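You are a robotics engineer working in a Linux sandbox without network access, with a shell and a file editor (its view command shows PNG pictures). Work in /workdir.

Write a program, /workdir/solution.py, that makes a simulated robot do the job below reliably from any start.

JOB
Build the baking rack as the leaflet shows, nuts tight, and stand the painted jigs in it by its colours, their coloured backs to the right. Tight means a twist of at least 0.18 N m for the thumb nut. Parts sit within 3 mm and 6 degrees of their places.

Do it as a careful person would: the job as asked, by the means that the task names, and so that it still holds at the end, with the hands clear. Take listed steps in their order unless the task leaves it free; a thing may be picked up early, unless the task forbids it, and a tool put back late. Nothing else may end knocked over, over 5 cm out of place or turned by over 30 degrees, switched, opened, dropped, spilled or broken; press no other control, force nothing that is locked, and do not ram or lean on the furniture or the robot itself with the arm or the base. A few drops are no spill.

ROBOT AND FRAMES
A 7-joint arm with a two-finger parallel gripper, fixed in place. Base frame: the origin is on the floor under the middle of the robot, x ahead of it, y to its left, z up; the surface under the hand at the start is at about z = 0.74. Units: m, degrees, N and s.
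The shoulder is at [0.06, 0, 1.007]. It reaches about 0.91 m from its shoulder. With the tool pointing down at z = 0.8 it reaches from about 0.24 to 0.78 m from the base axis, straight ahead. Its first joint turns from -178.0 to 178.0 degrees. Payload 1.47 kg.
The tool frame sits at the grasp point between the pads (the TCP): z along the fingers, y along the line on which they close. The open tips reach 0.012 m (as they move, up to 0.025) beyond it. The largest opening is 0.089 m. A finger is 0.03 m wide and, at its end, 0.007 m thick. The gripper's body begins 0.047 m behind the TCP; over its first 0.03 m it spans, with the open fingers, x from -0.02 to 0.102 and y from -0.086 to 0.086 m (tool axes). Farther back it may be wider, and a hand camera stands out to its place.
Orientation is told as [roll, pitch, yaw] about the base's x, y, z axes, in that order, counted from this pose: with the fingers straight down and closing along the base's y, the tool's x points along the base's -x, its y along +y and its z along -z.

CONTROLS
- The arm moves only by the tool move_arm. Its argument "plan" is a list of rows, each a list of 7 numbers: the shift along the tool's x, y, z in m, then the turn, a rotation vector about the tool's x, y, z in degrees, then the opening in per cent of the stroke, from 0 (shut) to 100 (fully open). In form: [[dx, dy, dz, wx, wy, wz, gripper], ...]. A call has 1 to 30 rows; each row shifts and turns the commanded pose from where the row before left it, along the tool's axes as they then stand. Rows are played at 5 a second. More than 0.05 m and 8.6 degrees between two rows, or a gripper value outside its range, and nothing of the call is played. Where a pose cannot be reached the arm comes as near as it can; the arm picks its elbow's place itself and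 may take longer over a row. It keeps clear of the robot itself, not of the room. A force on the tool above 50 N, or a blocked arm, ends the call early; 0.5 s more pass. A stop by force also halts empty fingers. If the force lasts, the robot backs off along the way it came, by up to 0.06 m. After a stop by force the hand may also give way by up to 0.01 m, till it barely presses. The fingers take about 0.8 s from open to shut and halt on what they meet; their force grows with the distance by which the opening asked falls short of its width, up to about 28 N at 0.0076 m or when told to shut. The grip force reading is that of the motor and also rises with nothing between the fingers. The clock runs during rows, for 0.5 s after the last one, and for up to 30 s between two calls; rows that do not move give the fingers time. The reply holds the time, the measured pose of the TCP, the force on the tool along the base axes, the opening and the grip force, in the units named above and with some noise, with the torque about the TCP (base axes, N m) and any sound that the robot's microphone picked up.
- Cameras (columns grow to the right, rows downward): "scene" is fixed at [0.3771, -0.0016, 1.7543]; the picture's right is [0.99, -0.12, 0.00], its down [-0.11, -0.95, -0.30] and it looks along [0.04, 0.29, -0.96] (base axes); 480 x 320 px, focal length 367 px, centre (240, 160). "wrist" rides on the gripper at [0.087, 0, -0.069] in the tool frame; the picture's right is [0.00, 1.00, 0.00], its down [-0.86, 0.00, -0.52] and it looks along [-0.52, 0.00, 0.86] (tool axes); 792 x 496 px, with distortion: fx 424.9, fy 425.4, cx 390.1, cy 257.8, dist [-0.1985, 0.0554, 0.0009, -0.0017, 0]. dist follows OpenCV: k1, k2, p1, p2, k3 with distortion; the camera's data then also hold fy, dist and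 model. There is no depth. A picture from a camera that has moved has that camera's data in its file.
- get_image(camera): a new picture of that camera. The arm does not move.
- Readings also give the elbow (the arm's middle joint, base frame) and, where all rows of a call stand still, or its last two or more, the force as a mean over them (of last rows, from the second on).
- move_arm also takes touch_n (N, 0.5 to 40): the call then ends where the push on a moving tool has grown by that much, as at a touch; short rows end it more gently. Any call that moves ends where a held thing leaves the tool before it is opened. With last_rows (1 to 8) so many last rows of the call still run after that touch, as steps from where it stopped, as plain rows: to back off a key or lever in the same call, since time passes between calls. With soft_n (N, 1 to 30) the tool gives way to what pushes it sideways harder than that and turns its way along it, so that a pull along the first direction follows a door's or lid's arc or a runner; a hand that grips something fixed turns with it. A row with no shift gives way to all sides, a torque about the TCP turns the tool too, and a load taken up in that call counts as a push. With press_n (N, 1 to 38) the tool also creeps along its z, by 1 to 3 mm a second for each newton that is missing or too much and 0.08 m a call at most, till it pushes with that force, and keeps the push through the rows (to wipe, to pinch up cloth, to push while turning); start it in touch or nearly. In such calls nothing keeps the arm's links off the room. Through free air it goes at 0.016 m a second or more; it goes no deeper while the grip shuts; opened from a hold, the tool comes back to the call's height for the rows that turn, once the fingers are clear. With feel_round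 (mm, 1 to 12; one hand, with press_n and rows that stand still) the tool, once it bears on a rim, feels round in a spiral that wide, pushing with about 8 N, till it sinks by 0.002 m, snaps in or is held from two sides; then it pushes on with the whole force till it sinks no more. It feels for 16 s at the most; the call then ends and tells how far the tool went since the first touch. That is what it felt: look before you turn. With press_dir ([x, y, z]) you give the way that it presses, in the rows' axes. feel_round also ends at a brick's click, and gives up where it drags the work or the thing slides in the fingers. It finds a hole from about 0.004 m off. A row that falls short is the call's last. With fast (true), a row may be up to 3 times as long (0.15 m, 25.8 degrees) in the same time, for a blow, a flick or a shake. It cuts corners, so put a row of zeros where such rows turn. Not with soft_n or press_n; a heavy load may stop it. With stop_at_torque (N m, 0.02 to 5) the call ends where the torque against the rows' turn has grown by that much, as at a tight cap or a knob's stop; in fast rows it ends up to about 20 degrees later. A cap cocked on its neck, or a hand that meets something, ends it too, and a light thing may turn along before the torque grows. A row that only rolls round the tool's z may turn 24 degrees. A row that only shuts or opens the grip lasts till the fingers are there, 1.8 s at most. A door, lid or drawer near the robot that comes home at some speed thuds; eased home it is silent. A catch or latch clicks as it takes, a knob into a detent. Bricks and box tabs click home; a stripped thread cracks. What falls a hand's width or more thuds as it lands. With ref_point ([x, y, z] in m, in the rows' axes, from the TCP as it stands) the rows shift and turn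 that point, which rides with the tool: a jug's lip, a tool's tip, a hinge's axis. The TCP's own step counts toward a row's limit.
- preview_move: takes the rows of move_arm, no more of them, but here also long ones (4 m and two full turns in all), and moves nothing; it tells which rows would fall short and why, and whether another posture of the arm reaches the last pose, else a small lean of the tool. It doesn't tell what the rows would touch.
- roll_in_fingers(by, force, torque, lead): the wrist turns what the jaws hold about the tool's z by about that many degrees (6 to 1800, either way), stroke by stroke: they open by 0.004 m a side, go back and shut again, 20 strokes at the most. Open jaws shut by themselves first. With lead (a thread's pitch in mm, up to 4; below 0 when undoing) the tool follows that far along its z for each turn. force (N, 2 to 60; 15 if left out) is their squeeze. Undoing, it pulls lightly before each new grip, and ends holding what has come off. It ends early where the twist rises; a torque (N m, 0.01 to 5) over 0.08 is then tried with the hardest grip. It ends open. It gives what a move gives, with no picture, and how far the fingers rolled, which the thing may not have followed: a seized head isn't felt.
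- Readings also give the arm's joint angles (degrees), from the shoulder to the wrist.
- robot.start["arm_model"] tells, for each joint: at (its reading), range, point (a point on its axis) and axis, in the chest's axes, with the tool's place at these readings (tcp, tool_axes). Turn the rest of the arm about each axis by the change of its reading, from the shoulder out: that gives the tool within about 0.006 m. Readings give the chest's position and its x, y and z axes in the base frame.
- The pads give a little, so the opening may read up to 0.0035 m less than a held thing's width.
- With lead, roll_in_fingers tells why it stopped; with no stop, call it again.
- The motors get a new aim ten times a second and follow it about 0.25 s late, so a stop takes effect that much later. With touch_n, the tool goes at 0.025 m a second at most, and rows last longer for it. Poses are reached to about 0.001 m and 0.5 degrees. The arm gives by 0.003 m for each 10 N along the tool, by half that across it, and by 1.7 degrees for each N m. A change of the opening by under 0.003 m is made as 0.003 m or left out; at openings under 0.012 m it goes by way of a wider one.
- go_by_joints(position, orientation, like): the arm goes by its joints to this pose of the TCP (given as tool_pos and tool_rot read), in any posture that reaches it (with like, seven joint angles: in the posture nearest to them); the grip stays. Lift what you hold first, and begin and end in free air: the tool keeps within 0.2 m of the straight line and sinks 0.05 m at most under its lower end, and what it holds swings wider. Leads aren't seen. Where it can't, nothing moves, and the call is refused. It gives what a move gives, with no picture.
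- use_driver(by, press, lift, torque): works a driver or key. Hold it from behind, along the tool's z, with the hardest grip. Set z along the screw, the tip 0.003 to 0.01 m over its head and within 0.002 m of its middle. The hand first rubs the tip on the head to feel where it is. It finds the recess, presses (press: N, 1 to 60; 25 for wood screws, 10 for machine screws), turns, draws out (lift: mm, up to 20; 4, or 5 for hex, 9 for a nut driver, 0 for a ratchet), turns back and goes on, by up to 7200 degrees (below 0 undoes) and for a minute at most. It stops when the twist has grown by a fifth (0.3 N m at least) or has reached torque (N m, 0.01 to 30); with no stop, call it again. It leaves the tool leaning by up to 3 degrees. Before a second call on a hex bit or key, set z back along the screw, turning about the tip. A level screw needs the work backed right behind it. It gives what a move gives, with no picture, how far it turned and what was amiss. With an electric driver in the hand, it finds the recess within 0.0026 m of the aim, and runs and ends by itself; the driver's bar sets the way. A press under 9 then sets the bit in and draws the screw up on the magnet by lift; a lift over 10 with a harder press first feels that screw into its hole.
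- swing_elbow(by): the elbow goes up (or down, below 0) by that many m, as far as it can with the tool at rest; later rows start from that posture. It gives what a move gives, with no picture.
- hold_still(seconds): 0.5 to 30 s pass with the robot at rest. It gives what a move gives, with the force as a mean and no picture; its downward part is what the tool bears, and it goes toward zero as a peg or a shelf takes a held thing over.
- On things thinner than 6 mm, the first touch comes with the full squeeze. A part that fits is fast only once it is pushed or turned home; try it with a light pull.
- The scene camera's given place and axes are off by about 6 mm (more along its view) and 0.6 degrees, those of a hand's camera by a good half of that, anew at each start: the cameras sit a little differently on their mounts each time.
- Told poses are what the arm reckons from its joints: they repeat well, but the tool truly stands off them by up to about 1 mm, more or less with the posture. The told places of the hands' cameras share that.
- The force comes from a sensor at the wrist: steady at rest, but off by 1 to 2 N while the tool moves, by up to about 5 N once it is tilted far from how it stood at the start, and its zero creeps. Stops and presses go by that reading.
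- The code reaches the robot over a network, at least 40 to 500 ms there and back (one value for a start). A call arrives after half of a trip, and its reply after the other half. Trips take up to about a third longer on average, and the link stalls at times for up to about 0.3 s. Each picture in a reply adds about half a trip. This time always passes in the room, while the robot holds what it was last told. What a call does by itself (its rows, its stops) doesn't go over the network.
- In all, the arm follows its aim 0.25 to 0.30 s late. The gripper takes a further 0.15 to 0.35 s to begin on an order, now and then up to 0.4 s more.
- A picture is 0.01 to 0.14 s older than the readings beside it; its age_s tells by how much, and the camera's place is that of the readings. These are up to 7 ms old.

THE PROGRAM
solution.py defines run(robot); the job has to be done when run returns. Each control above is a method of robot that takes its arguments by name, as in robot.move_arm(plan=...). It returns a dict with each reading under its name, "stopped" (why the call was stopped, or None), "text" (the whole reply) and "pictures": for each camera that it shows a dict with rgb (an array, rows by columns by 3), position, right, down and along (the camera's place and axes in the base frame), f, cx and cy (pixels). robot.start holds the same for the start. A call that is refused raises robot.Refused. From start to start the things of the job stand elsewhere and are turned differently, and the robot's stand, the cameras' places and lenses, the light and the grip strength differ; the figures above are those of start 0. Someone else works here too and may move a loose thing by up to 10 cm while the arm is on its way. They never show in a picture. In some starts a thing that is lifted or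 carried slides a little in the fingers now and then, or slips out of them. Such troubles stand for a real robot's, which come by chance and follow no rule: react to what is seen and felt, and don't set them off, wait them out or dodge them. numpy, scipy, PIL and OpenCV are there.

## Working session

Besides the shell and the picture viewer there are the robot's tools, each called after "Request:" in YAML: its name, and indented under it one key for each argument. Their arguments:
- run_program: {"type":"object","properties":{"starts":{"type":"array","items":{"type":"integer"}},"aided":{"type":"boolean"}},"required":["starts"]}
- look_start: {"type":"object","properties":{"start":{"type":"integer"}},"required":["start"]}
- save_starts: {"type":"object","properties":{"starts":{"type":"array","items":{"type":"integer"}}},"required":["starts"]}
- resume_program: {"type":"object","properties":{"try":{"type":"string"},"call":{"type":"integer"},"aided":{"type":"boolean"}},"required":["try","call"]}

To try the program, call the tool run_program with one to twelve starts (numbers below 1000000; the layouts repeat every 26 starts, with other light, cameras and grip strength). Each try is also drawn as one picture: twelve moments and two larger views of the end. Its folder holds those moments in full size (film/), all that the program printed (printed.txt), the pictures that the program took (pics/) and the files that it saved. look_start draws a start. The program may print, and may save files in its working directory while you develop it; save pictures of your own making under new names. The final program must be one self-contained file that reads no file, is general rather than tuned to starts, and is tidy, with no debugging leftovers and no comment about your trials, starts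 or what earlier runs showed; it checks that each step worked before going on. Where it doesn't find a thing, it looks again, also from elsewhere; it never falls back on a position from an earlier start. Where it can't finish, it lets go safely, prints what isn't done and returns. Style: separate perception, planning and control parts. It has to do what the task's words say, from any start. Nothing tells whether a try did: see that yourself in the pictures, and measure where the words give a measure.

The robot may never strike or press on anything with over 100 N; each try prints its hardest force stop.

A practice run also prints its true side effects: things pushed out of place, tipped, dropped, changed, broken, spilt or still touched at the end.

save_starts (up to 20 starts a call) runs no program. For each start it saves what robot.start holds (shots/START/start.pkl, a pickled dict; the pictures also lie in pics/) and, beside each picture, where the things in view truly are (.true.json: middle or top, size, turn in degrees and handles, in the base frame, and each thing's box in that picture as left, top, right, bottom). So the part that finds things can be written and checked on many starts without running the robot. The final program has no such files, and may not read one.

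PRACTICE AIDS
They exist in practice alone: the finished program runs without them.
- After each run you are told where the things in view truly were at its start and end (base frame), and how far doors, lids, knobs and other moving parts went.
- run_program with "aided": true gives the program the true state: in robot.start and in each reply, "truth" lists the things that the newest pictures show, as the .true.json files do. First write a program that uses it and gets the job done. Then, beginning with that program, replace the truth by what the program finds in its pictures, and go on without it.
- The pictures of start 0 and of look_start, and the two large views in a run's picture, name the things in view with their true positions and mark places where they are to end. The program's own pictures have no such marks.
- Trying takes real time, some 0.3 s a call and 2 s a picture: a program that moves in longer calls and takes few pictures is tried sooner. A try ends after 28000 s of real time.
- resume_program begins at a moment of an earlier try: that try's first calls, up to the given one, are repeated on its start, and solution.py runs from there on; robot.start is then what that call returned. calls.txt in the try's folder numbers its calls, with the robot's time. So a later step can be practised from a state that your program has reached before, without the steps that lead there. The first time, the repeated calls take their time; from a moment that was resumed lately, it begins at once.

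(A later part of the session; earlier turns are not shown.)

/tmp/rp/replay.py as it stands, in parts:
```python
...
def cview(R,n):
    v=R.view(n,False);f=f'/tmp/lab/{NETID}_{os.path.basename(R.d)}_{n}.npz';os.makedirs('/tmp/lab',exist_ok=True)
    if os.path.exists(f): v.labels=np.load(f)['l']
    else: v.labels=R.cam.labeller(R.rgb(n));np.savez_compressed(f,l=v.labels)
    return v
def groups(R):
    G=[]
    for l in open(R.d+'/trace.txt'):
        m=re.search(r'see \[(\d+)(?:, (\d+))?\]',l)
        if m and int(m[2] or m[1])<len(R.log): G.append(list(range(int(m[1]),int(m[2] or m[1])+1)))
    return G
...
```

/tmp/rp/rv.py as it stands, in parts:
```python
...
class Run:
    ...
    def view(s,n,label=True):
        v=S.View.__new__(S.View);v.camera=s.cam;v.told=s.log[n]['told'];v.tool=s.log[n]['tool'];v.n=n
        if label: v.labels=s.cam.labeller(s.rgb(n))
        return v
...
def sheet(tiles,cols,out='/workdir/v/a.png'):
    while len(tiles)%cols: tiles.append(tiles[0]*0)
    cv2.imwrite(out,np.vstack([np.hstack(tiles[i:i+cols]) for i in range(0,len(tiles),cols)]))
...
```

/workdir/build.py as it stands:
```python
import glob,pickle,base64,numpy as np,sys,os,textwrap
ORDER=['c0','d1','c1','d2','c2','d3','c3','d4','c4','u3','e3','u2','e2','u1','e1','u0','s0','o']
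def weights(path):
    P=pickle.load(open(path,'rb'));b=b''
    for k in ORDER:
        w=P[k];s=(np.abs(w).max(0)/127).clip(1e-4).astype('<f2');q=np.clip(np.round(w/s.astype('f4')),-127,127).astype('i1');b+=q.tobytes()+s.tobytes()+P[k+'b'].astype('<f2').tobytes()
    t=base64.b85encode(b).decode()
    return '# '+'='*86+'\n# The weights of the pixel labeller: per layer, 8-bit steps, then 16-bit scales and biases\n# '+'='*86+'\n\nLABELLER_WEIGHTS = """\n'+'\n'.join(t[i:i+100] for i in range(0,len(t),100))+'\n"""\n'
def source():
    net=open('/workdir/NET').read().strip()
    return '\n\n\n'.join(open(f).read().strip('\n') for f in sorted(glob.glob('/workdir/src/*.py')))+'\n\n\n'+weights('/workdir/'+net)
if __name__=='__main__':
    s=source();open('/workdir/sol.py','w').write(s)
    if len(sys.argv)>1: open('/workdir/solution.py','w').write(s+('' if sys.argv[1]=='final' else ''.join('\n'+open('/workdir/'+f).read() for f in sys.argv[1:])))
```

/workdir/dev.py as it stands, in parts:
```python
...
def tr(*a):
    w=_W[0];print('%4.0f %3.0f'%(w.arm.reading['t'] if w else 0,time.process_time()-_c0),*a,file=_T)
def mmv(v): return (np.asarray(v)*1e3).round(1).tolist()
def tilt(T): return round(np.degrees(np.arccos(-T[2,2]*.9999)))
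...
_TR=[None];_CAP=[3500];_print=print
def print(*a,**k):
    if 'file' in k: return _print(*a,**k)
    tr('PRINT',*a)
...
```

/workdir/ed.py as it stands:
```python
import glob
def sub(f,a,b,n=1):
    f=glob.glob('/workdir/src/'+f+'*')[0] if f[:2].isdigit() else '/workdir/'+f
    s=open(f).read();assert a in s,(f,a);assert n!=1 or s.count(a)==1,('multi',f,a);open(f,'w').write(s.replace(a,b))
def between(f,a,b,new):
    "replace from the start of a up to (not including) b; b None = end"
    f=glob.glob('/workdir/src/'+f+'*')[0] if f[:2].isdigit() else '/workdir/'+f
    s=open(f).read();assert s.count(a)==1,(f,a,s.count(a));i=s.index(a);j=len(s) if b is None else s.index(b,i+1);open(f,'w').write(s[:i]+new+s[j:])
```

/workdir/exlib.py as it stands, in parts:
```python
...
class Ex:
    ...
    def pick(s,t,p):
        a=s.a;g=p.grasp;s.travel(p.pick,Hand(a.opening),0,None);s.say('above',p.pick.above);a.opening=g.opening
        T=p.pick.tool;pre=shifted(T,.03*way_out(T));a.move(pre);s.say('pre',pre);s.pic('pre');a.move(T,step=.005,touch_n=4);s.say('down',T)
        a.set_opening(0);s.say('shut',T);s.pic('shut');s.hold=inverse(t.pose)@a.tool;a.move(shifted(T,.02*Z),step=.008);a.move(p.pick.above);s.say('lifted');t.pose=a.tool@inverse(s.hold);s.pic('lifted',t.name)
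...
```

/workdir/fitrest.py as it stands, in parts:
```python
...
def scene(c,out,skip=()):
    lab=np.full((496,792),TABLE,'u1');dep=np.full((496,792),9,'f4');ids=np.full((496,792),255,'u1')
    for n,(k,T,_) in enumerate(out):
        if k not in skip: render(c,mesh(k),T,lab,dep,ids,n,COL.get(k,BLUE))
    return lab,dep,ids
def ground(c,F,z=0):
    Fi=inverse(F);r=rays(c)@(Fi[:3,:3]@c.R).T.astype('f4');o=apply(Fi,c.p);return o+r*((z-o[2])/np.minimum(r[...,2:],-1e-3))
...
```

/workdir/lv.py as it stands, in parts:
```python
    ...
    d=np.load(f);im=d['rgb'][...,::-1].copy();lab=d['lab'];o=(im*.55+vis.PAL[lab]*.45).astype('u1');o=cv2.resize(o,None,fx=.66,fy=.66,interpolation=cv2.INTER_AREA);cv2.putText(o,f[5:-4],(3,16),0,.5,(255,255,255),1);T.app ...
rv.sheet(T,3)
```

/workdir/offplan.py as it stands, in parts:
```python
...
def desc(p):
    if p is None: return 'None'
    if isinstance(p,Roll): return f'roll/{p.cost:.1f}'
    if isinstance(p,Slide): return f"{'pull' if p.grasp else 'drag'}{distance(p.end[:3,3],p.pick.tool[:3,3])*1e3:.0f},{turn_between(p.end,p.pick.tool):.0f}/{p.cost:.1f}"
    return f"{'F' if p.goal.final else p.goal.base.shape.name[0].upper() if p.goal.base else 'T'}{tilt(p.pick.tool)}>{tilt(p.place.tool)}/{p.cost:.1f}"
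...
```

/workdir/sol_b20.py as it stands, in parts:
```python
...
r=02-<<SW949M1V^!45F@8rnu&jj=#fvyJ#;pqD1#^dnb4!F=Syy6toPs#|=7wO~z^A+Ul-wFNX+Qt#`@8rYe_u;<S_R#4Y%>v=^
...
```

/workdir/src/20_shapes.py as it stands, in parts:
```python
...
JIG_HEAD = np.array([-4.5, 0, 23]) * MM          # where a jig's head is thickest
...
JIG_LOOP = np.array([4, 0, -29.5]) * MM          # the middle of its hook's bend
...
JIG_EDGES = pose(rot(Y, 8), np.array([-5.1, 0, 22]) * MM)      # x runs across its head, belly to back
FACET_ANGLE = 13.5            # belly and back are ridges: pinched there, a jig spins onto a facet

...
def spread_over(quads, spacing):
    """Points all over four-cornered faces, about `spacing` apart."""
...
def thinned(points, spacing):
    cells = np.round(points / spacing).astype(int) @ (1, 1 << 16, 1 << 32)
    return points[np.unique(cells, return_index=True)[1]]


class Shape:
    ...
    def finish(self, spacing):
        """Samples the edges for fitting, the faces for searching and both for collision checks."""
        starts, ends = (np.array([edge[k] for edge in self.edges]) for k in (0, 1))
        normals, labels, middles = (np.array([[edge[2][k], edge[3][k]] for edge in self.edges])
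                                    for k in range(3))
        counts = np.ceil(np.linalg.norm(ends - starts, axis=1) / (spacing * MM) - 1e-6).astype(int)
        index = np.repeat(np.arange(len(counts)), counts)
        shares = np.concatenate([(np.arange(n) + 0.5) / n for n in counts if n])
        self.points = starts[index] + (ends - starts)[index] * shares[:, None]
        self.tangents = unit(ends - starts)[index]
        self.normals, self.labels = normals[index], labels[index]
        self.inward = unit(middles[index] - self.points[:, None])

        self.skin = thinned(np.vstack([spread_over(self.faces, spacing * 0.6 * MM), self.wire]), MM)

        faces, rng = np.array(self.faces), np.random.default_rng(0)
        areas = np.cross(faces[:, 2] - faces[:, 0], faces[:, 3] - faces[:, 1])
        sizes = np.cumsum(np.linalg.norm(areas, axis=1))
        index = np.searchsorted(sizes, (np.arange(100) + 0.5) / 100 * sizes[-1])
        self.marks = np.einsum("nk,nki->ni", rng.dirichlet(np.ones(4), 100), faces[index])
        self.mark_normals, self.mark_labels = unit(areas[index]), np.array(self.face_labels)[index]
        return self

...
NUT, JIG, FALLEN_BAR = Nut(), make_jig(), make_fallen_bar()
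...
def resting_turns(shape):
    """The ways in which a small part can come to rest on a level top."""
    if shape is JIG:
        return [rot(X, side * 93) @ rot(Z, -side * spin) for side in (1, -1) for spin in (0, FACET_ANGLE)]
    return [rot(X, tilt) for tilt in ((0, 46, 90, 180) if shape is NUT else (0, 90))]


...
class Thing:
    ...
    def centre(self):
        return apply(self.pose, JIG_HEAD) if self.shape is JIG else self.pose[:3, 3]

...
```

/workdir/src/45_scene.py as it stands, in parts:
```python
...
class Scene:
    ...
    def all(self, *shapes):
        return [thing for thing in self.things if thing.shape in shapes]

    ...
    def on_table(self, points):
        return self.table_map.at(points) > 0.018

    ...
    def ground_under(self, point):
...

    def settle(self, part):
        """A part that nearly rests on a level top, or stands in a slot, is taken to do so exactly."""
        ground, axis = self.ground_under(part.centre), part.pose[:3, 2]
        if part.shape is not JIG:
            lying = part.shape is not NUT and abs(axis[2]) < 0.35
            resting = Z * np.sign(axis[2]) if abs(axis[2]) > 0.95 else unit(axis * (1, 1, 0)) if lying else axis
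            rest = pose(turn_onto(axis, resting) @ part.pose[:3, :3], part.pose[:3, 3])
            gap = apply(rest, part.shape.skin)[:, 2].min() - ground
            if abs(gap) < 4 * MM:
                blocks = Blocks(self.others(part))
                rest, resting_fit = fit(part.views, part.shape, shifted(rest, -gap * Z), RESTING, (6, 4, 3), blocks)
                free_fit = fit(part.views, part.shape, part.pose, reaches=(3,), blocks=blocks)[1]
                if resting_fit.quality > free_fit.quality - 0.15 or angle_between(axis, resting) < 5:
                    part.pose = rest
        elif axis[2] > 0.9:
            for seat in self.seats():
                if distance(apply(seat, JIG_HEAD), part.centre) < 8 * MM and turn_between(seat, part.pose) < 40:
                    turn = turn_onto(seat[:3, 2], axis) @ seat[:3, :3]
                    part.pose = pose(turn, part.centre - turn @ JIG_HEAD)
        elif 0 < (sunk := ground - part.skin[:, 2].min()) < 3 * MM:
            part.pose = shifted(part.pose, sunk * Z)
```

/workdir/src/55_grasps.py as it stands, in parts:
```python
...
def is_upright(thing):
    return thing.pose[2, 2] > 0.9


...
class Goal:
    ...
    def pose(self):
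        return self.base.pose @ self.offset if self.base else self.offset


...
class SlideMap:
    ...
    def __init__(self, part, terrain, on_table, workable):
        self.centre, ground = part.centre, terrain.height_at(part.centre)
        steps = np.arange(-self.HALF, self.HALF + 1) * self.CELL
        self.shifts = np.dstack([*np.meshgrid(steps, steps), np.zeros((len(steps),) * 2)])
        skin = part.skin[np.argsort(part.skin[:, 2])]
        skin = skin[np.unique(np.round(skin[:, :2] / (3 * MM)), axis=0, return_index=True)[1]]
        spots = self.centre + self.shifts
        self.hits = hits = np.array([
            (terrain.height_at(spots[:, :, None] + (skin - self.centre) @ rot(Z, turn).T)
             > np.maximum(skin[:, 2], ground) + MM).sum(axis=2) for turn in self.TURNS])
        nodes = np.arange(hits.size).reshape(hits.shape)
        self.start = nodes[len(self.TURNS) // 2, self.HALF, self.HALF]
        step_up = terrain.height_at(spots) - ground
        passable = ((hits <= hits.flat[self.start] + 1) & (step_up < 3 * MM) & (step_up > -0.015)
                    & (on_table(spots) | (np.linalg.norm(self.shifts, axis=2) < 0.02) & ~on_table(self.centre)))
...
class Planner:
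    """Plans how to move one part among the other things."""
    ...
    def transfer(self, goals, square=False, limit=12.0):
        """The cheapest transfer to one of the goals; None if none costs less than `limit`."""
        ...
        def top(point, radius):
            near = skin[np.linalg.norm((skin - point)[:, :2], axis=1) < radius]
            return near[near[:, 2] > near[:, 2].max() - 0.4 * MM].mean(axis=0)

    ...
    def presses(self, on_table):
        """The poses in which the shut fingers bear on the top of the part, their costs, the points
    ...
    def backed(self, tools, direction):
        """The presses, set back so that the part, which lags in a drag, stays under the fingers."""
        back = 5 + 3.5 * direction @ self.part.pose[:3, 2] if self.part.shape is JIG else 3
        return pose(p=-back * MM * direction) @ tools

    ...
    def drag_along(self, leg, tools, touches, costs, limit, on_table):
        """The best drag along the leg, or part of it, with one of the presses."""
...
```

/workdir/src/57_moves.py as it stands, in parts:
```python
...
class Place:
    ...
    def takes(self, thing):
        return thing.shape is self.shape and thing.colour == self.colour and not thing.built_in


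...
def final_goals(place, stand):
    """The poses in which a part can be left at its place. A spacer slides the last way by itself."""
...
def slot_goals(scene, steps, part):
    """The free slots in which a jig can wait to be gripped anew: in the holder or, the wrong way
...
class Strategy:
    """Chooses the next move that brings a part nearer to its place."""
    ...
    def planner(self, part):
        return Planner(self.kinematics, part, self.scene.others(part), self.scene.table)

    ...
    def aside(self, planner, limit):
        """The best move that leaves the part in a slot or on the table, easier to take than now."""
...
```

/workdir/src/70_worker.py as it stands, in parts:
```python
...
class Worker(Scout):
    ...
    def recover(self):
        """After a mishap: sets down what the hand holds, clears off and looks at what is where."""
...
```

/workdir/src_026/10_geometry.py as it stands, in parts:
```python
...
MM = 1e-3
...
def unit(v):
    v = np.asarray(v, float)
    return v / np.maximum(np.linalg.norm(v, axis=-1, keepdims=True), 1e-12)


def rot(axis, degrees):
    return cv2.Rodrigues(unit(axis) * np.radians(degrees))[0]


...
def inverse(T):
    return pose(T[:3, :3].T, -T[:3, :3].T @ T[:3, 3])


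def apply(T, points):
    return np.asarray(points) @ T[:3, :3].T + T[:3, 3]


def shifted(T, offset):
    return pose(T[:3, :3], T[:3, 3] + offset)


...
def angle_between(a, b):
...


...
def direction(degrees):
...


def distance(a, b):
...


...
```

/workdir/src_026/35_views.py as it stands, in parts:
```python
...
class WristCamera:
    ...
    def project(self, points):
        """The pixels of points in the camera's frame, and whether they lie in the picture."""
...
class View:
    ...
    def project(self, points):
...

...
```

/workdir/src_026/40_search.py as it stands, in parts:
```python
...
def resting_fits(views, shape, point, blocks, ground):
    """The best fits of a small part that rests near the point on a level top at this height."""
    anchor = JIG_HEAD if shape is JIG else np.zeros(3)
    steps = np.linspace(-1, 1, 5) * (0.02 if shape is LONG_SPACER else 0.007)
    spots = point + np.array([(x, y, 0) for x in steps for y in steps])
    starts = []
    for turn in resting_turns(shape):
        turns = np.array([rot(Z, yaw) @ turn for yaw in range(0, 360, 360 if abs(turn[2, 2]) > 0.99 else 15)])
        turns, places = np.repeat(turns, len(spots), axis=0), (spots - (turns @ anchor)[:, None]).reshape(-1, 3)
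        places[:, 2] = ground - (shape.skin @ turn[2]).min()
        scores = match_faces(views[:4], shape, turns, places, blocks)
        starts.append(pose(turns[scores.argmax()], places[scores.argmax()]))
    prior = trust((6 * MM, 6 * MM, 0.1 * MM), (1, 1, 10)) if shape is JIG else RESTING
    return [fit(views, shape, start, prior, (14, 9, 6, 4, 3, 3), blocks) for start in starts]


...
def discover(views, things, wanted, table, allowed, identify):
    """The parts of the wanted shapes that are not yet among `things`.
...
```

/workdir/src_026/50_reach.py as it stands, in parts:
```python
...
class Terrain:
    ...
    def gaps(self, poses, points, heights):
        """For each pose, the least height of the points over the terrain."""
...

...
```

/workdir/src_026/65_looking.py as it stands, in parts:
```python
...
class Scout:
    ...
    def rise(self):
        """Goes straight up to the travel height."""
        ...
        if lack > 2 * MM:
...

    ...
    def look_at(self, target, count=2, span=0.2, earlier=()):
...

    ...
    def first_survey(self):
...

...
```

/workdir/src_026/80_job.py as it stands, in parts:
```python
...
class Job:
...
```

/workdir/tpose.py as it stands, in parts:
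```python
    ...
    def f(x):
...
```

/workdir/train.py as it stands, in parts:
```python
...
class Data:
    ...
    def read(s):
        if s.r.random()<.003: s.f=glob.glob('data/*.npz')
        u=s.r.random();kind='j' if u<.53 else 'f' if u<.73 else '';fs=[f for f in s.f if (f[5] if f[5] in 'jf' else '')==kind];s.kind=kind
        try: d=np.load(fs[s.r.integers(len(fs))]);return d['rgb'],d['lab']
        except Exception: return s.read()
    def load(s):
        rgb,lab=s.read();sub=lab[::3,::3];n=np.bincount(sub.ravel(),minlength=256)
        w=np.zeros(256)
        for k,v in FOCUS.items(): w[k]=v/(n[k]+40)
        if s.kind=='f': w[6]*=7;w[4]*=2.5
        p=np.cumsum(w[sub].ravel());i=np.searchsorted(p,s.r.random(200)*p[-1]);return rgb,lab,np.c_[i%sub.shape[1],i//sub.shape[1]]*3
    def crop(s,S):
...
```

View /workdir/v/a.png

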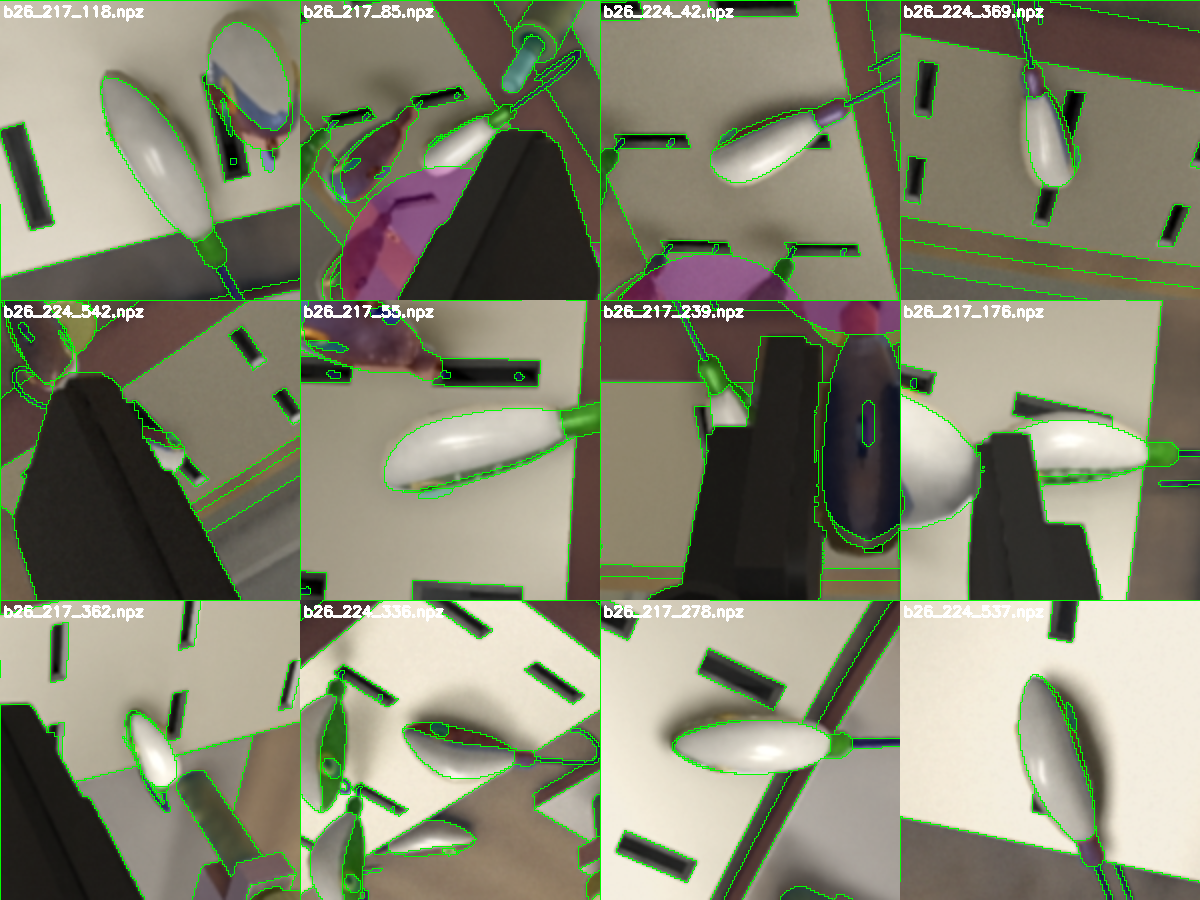

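```bash
cd /workdir && pkill -f train.py; sleep 1; cp net5.pkl net5a.pkl; python - <<'EOF'
from ed import *
sub('train.py',"kind='j' if u<.53 else 'f' if u<.73 else '';fs=[f for f in s.f if (f[5] if f[5] in 'jf' else '')==kind]","kind='j' if u<.47 else 'f' if u<.62 else 'b' if u<.77 else '';fs=[f for f in s.f if (f[5] if f[5] in 'jfb' else '')==kind]")
sub('train.py',"try: d=np.load(fs[s.r.integers(len(fs))]);return","try: d=np.load(fs[s.r.integers(len(fs))]);s.at=d['at'] if kind=='b' else None;return")
sub('train.py',"return rgb,lab,np.c_[i%sub.shape[1],i//sub.shape[1]]*3","pts=np.c_[i%sub.shape[1],i//sub.shape[1]]*3\n        if s.kind=='b': pts[:170]=np.clip(s.at,0,(791,495))\n        return rgb,lab,pts")
EOF
nohup nice python train.py net6.pkl 32 3.5e-4 net5a.pkl > train6.log 2>&1 &
cd /workdir && cat > e2.py <<'EOF'
from ed import *
sub('20',"""        self.skin = thinned(np.vstack([spread_over(self.faces, spacing * 0.6 * MM), self.wire]), MM)
""","""        self.skin = thinned(np.vstack([spread_over(self.faces, spacing * 0.6 * MM), self.wire]), MM)
        self.corners = np.unique(np.reshape(self.faces, (-1, 3)), axis=0)
""")
sub('20',"FACET_ANGLE = 13.5 ","JIG_ON_ITS_BACK = [rot(Y, 80) @ rot(Z, spin) for spin in (6, -6)]   # with its hook over an edge\nFACET_ANGLE = 13.5 ")
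sub('40',"""    for turn in resting_turns(shape):
""","""    for turn in resting_turns(shape) + JIG_ON_ITS_BACK * (shape is JIG):
""")
sub('40',"places[:, 2] = ground - (shape.skin @ turn[2]).min()","places[:, 2] = ground - (shape.corners @ turn[2]).min()")
sub('45',"""        skin = part.skin
        gap = (skin[:, 2].min() - self.ground_under(part.centre)) / MM
""","""        skin, gap = part.skin, self.clearance(part) / MM
""")
sub('45',"""    def settle(self, part):""",'''    def clearance(self, part):
        """The least height of a part over the ground. A jig's hook may hang over an edge."""
        skin = part.skin
        x, y, lowest = skin[skin[:, 2].argmin()]
        return min(apply(part.pose, part.shape.corners)[:, 2].min() - self.ground_under(part.centre),
                   lowest - self.ground_under(np.array([x, y, part.centre[2]])))

    def settle(self, part):''')
sub('45',"elif 0 < (sunk := ground - part.skin[:, 2].min()) < 3 * MM:","elif 0 < (sunk := -self.clearance(part)) < 3 * MM:")
EOF
python e2.py; cat NET; echo net5a.pkl > NET; python build.py; cat replay.py idn.py bt.py
```

```text
netA.pkl"""replay.py RUN.. : redo all scene updates of a run with the present code; errors against the truth"""
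import sys,re,os,pickle,hashlib,time,numpy as np
os.environ['OMP_NUM_THREADS']='1'
from rv import *
from sol import *
def mid(t): return apply(t.pose,(0,0,{BAR:.014,STAND:.039,FALLEN_BAR:.009}.get(t.shape,0)))
def tname(t): return {BAR:'slotted bar',FALLEN_BAR:'slotted bar',STAND:'baking stand',NUT:'thumb nut'}.get(t.shape,t.name.replace('jig','bait fish jig'))
def mmv(v): return (np.asarray(v)*1e3).round(1).tolist()
NETID=hashlib.md5(S.LABELLER_WEIGHTS.encode()).hexdigest()[:6]
def cview(R,n):
    v=R.view(n,False);f=f'/tmp/lab/{NETID}_{os.path.basename(R.d)}_{n}.npz';os.makedirs('/tmp/lab',exist_ok=True)
    if os.path.exists(f): v.labels=np.load(f)['l']
    else: v.labels=R.cam.labeller(R.rgb(n));np.savez_compressed(f,l=v.labels)
    return v
def groups(R):
    G=[]
    for l in open(R.d+'/trace.txt'):
        m=re.search(r'see \[(\d+)(?:, (\d+))?\]',l)
        if m and int(m[2] or m[1])<len(R.log): G.append(list(range(int(m[1]),int(m[2] or m[1])+1)))
    return G
def replay(r,verbose=True,upto=9999,hook=None):
    R=Run(r);G=groups(R);R.cam.correction=np.eye(4);sc=Scene(R.cam,np.array([.06,0,1.007]));V=[cview(R,n) for n in G[0]]
    st=[t for t in R.things(G[0][0]) if t.shape is STAND][0]
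    calibrate(R.cam,V[:2],[],(30,20,12,6,3));assert sc.find_stand(V[:2],st.centre,.27) or sc.find_stand(V[:4],st.centre,.27)
    sc.find_furniture(V[:6]);sc.find_furniture(V);prev=None;seen={};stats=dict(n=0,lost=0,bad=0,e=[],removed=0,ghost=0)
    for g in G:
        if g[0]>upto: break
        held=None
        if prev is not None:
            V=[cview(R,n) for n in g];B={t.id:t for t in R.things(g[0],'before')}
            for t in prev:
                b=B.get(t.id)
                if b is not None and not b.held and b.built_in==t.built_in and np.allclose(b.pose,t.pose,atol=1e-5): continue
                m=min((m for m in sc.things if m.shape is t.shape and m not in done),key=lambda m:distance(m.centre,t.centre),default=None)
                if m is not None and distance(m.centre,t.centre)>.02: m=None
                if b is None:
                    if m: sc.things.remove(m)
                    continue
                if m is None: m=Thing(b.shape,b.pose,b.colour);sc.things.append(m)
                if b.shape is not STAND and not b.built_in: m.views=[];m.handled+=1
                m.pose,m.built_in=b.pose,b.built_in;done.append(m)
                if b.held: held=m;m.pose=[a for a in R.things(g[0]) if a.held][0].pose
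        old={t:t.centre.copy() for t in sc.things}
        if hook: hook(R,sc,g,V)
        sc.update(V,held);prev=R.things(g[-1]);done=[];out=[]
        out+=[f'-{t.name}' for t in old if t not in sc.things];stats['removed']+=len(out)
        out+=[f'+{t.name}{mmv(apply(inverse(sc.stand.pose),t.centre))}q{t.quality:.2f}' for t in sc.things if t not in old and g is not G[0]]
        T=[u for u in R.log[g[-1]]['truth'] or [] if any(k in u['name'] for k in('jig','spacer','thumb','slotted','baking stand')) and max(u['size'])<.3]
        for u in T:
            t=min((t for t in sc.things if tname(t)==u['name']),key=lambda t:distance(mid(t),u['centre']),default=None)
            if held and tname(held)==u['name'] and distance(mid(held),u['centre'])<.02 or t and t.built_in: continue
            e=None if t is None else mid(t)-u['centre'];key=(u['name'],tuple(np.round(np.array(u['centre'])*200)));stats['n']+=1
            if e is None or np.linalg.norm(e)>.015: m='LOST';stats['lost']+=1
            else:
                a=angle_between(t.pose[:3,2],Z);da=abs(a-u['tilt']) if t.shape in(JIG,NUT) else 0 if t.shape is FALLEN_BAR else abs(min(a,180-a)-min(u['tilt'],180-u['tilt']))
                m=f"{mmv(e)}/{da:.0f}q{t.quality:.2f}" if np.linalg.norm(e)>(.003 if t.shape is JIG else .0022) or da>8 else '';stats['bad']+=bool(m);stats['e'].append(np.linalg.norm(e))
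            if m!=seen.get(key,'') and not(m and m!='LOST' and seen.get(key,'') not in('','LOST')): out.append(f"{u['name'].replace('bait fish ','').replace('thumb ','')}@{np.round(apply(inverse(sc.stand.pose),u['centre'])*1e3).astype(int).tolist()}t{u['tilt']:.0f}:{m or 'ok'}")
            seen[key]=m
        if out and verbose: print(g[0],g[-1] if len(g)>1 else '',f'miss{sc.missing()}',' '.join(out).replace(', ',','))
    stats['e']=round(float(np.mean(stats['e']))*1e3,2);print(r,stats,'cpu %.0f'%time.process_time(),flush=True);return R,sc
if __name__=='__main__':
    for r in sys.argv[1:]:
        if r[0]!='-': replay(r,'-q' not in sys.argv)
"idn.py RUN shape x,y,z(stand mm) n..: all hypotheses at a point"
from replay import *
R=Run(sys.argv[1]);shape={'nut':NUT,'jig':JIG,'long':LONG_SPACER,'short':SHORT_SPACER}[sys.argv[2]];ns=[int(n) for n in sys.argv[4:]]
sc=Scene(R.cam,np.array([.06,0,1.007]));sc.things=R.things(ns[-1]);sc.stand=sc.all(STAND)[0];sc.table=R.log[ns[0]]['table']
p=apply(sc.stand.pose,np.array(eval(sys.argv[3]))*MM);sc.things=[t for t in sc.things if distance(t.centre,p)>.015];V=[cview(R,n) for n in ns];B=Blocks(sc.things)
print([(u['name'],u['tilt'],mmv(np.array(u['centre'])-p)) for n in ns[-1:] for u in R.log[n]['truth'] if distance(u['centre'],p)<.02])
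for k,F in(('rest',resting_fits(V,shape,p,B,sc.ground_under(p))),('free',free_fits(V,shape,p,B))):
    for T,e in F: t=Thing(shape,T);print(k,mmv(t.centre-p),'tilt %.0f seen %d sup %.0f q%.2f odd %.2f'%(angle_between(T[:3,2],Z),e.seen,e.support,e.quality,sc.oddness(t,None)))
t=sc.identify([shape],p,V,B);tiles=[]
for v in V:
    c=np.round(v.project(p)[0]).astype(int);x0,y0=np.clip(c[0]-50,0,692),np.clip(c[1]-50,0,396)
    for im in(np.uint8(255*(R.rgb(v.n)[...,::-1]/255.)**.7),np.array(vis.PAL,np.uint8)[v.labels[0]][...,::-1]):
        im=cv2.resize(im[y0:y0+100,x0:x0+100].copy(),None,fx=2.5,fy=2.5)
        for q in v.project(apply(t.pose,t.shape.outline(apply(inverse(t.pose),v.eye),t.pose[2,:3])[0]))[0]: cv2.circle(im,tuple(np.round((q-(x0,y0)+.5)*2.5).astype(int).tolist()),1,(0,255,0),-1)
        tiles.append(im)
sheet(tiles,6,'/workdir/v/'+os.environ.get('O','a')+'.png')
import sys,time
from replay import *
R=Run(sys.argv[1])
for g in sys.argv[2:]:
    a,b=map(int,g.split('-'));V=[cview(R,n) for n in range(a,b+1)]
    sc=Scene(R.cam,np.array([.06,0,1.007]));sc.things=R.things(a,'before');sc.stand=sc.all(STAND)[0];sc.table=R.log[a]['table'];t0=time.time()
    for t in sc.things: t.views=V[:1]
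    for t in sc.all(*BARS):
        if not t.built_in: sc.follow_large(t,V)
    while len(V)>1 and len(sc.all(*BARS))<2 and (bar:=sc.find_bar(V)): sc.things.append(bar)
    print(g,'%.1fs'%(time.time()-t0),[(t.name,mmv(mid(t)),round(heading(t.pose[:3,0])),round(angle_between(t.pose[:3,2],Z),1),round(float(t.quality),2)) for t in sc.all(*BARS)])
    print('    ',[(u['centre'],u['yaw'],u['tilt']) for u in R.log[b]['truth'] if 'slotted' in u['name']])
    if R.log[a]['hold'] is not None:
        sh=[t for t in sc.things if t.held][0].shape;h,q=find_hold(V[0],sh,R.log[a]['hold']);print('   hold',mmv(inverse(h)[:3,3]-inverse(R.log[a]['hold'])[:3,3]),q)
```

```bash
cd /workdir && cat > bu2.py <<'EOF'
"""find the belly-up jig from groups of views, then plan"""
from scn import *
for r,c,ts in(('26_217',(.526,.319,.771),None),('26_224',(.465,.409,.771),None)):
    R=Run(r);G=[g for g in groups(R) if len(g)>1 and sum(R.view(n,False).project(np.array([c]))[1][0] and distance(R.view(n,False).eye,c)<.4 for n in g)>1 and g[-1]>22-5*(r=='26_217')]
    for g in G[:int(sys.argv[1])]+[g for g in G if len(g)>8][1:3]:
        _,sc,st=load(r,g[-1]);sc.things=[t for t in sc.things if not(t.shape is JIG and t.quality<.5 and distance(t.centre,c)<.035)]
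        V=[cview(R,n) for n in g if R.view(n,False).project(np.array([c]))[1][0]];old=list(sc.things);u=min(R.log[g[-1]]['truth']+[x for n in g for x in R.log[n]['truth']],key=lambda u:distance(u['centre'],c))
        F=discover(V,sc.things,[JIG],sc.table,lambda p:np.linalg.norm(p-c,axis=-1)<.04,sc.identify)
        print(r,g[0],len(V),[(t.name,mmv(t.pose[:3,3]-u['centre']),round(angle_between(t.pose[:3,2],Z)),t.pose[2,:2].round(2),round(float(t.quality),2)) for t in F],flush=True)
        if F and g is G[0]:
            sc.things+=F;sc.settle(F[0]);P=st.planner(F[0]);print('   grasps',len(P.grasps),OP.desc(st.aside(P,30)))
EOF
time python bu2.py 5; python bt.py 25_141 30-32
```

```text
26_217 18 6 [('green jig', [-0.1, 1.5, 1.5], 80, array([-0.98,  0.1 ]), 0.26)]
   grasps 0 drag95,0/10.1
26_217 32 2 []
26_217 44 2 [('green jig', [0.2, 3.2, 2.2], 68, array([-0.93, -0.05]), 0.24)]
26_217 56 2 []
30-32 6.4s [('bar', [515.4, 305.8, 752.9], 137, np.float64(0.0), 0.97), ('fallen bar', [559.2, 386.1, 754.7], 136, np.float64(0.0), 0.36)]
     [([0.516, 0.307, 0.754], -43.0, 0), ([0.559, 0.388, 0.757], -44.0, 90)]Traceback (most recent call last):
  File "/workdir/bu2.py", line 7, in <module>
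    V=[cview(R,n) for n in g if R.view(n,False).project(np.array([c]))[1][0]];old=list(sc.things);u=min(R.log[g[-1]]['truth']+[x for n in g for x in R.log[n]['truth']],key=lambda u:distance(u['centre'],c))
                                                                                                    ~~~^^^^^^^^^^^^^^^^^^^^^^^^^^^^^^^^^^^^^^^^^^^^^^^^^^^^^^^^^^^^^^^^^^^^^^^^^^^^^^^^^^^^^^^^^^^^^^^^^^^^^^
ValueError: min() iterable argument is empty

real	0m28.069s
user	0m37.527s
sys	0m0.874s
```

```bash
cd /workdir && python - <<'EOF'
from ed import *
sub('bu2.py',"key=lambda u:distance(u['centre'],c))","key=lambda u:distance(u['centre'],c),default={'centre':c})")
sub('bu2.py',"if F and g is G[0]:","if F and len(g)>8:")
sub('bu2.py',"print('   grasps',len(P.grasps),OP.desc(st.aside(P,30)))","print('   grasps',len(P.grasps),OP.desc(st.aside(P,30)),OP.desc(P.transfer([g for s in st.steps[3:] for p in s if p.takes(F[0]) and not p.part for g in final_goals(p,sc.stand)],False,30)));T.append(top(sc,F[0].centre,.1,.0005))")
sub('bu2.py',"for r,c,ts in","T=[]\nfor r,c,ts in")
open('bu2.py','a').write("sheet(T,3)\n")
EOF
time python bu2.py 1
```

```text
26_217 18 6 [('green jig', [-0.1, 1.5, 1.5], 80, array([-0.98,  0.1 ]), 0.26)]
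   grasps 0 drag95,0/10.1 None
26_217 242 8 [('green jig', [-0.1, 1.9, 1.7], 80, array([-0.98,  0.1 ]), 0.22)]
   grasps 104 H12>72/4.2 F72>12/4.8
26_217 254 7 [('green jig', [-0.1, 1.9, 1.6], 80, array([-0.98,  0.1 ]), 0.34)]
   grasps 104 H12>72/4.2 F72>12/4.8
26_224 25 2 []
26_224 145 5 [('blue jig', [0.6, 0.5, 2.2], 80, array([-0.98,  0.1 ]), 0.3)]
   grasps 104 H3>87/5.0 F3>87/4.6
26_224 157 6 []
real	0m43.783s
user	0m57.527s
sys	0m0.637s
```

View /workdir/v/a.png

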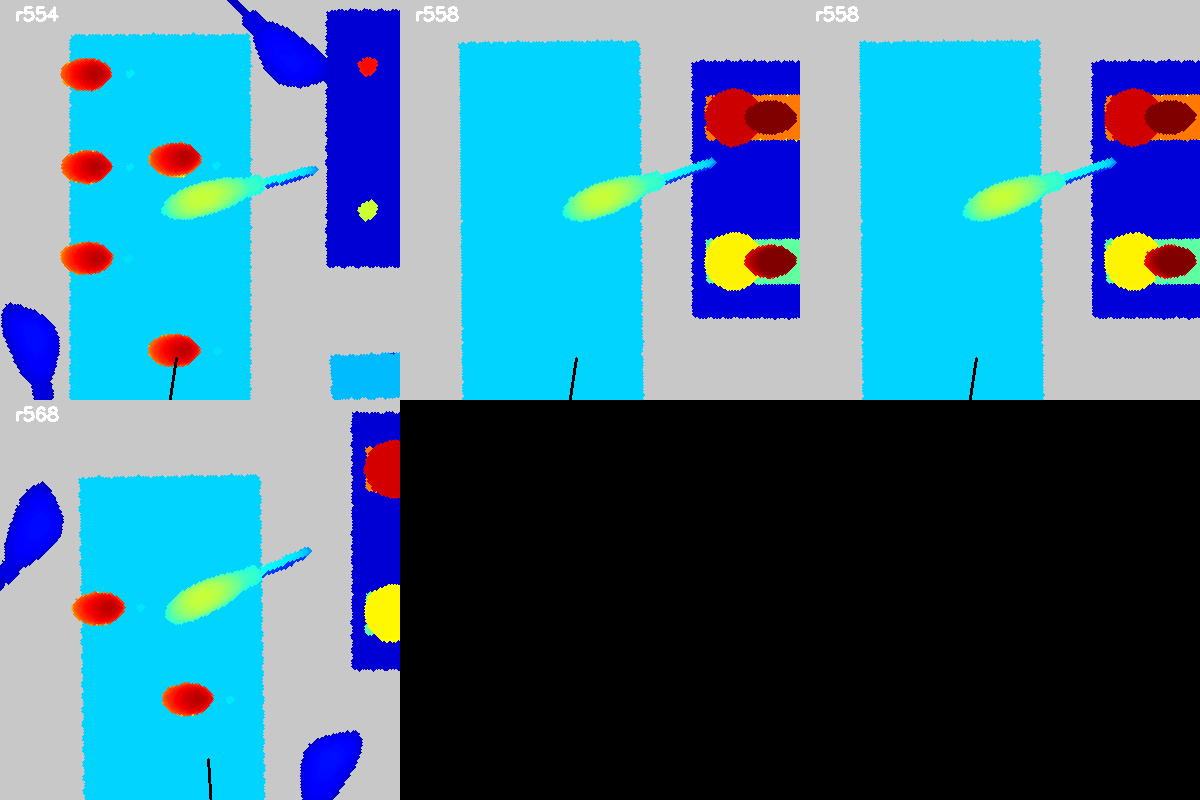

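```bash
cd /workdir && cat > exp8.py <<'EOF'
def attempt(job,f,*a):
    try: f(*a);return True
    except Stale as s: job.worker.rise();job.worker.look_at(s.spot,2,.22)
    except Trouble as e: tr('trouble',e);job.worker.recover()
_bp=Planner.bearing_points;FORCE=[None]
def bp(p,on):
    r=_bp(p,on);k=FORCE[0]
    return r if k is None or len(r)<=k else [(r[k][0],0)]
Planner.bearing_points=bp
def tj(p):
    u=min((u for u in _TR[0] or [] if 'jig' in u['name']),key=lambda u:distance(u['centre'],p.pose[:3,3]),default=None);return u and (u['centre'],u['yaw'],u['tilt'])
def go(job,m):
    p=m.part;P0=p.pose.copy();tr('PLAN',desc(m))
    if isinstance(m,Slide): tr('  PRESS at jig z %.0f tilt %d leg(jig)'%((inverse(P0)@m.pick.tool@[0,0,.025,1])[2]*1e3,tilt(m.pick.tool)),mmv(P0[:3,:3].T@(m.end-m.pick.tool)[:3,3]))
    attempt(job,job.worker.carry_out,m)
    if p not in job.scene.things: p=min((t for t in job.scene.all(JIG) if t.colour==p.colour),key=lambda t:distance(t.centre,p.centre),default=p)
    if isinstance(m,Slide): tr('  PRESS got head',mmv(P0[:3,:3].T@(p.centre-apply(P0,JIG_HEAD))),'loop',mmv(P0[:3,:3].T@(apply(p.pose,JIG_LOOP)-apply(P0,JIG_LOOP))),'q%.2f'%p.quality,'err',mmv(p.pose[:3,3]-tj(p)[0]) if tj(p) else '')
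    return p
def do(job):
    w=job.worker;sc=w.scene;_CAP[0]=480;w.first_survey();job.strategy=st=Strategy(w.arm.kinematics,sc,job.steps);sh=w.arm.kinematics.shoulder
    tr('JIGS',[(t.colour,mmv(t.centre),t.pose[2,:3].round(1).tolist(),round(float(t.quality),2)) for t in sc.all(JIG) if not is_upright(t)])
    lying=lambda:[t for t in sc.all(JIG) if not is_upright(t)]
    for p in [t for t in lying() if t.centre[2]>sc.table+.028]:
        for k in range(5):
            if is_upright(p) or p not in sc.things: break
            if not st.planner(p).grasps:
                o=min((t for t in sc.all(JIG) if is_upright(t)),key=lambda t:distance(t.centre,p.centre));m=st.planner(o).transfer([g for g in slot_goals(sc,job.steps,o) if distance(g.pose[:3,3],p.centre)>.07],limit=30)
                if m: go(job,m);continue
            m=st.aside(st.planner(p),30)
            if not m: break
            p=go(job,m)
    for p in sorted(lying(),key=lambda t:-distance(t.centre[:2],sh[:2])):
        if distance(p.centre[:2],sh[:2])<.75: break
        for k in range(6):
            m=st.aside(st.planner(p),30)
            if not m or not isinstance(m,Slide): tr('DONE',desc(m));break
            p=go(job,m)
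    rng=np.random.default_rng(int(w.robot.start['tool_pos'][0]*1e5))
    for k in range(20):
        p=rng.choice(lying());P=st.planner(p);FORCE[0]=1+k%2;pr,c,to,e=P.presses(sc.on_table);FORCE[0]=None
        for j in range(10):
            leg=.05*direction(rng.uniform(0,360))
            if not all(P.terrain.gaps(shifted(p.pose,s*leg)[None],JIG.skin[::5],P.terrain.coarse)[0]>-.002 and sc.on_table(apply(shifted(p.pose,s*leg),JIG.skin[::30])).all() for s in(.3,.6,1)): continue
            m=P.drag_along(leg,P.backed(pr,unit(leg)),to,c+1.2*np.abs(e@unit(leg))+2*(np.abs(pr[:,2,2])>.9)*(k%4>1),20,sc.on_table)
            if m: go(job,m);break
    raise TimeoutError
Job.do=do
EOF
python build.py dev.py exp8.py
```

```text
(no output)
```

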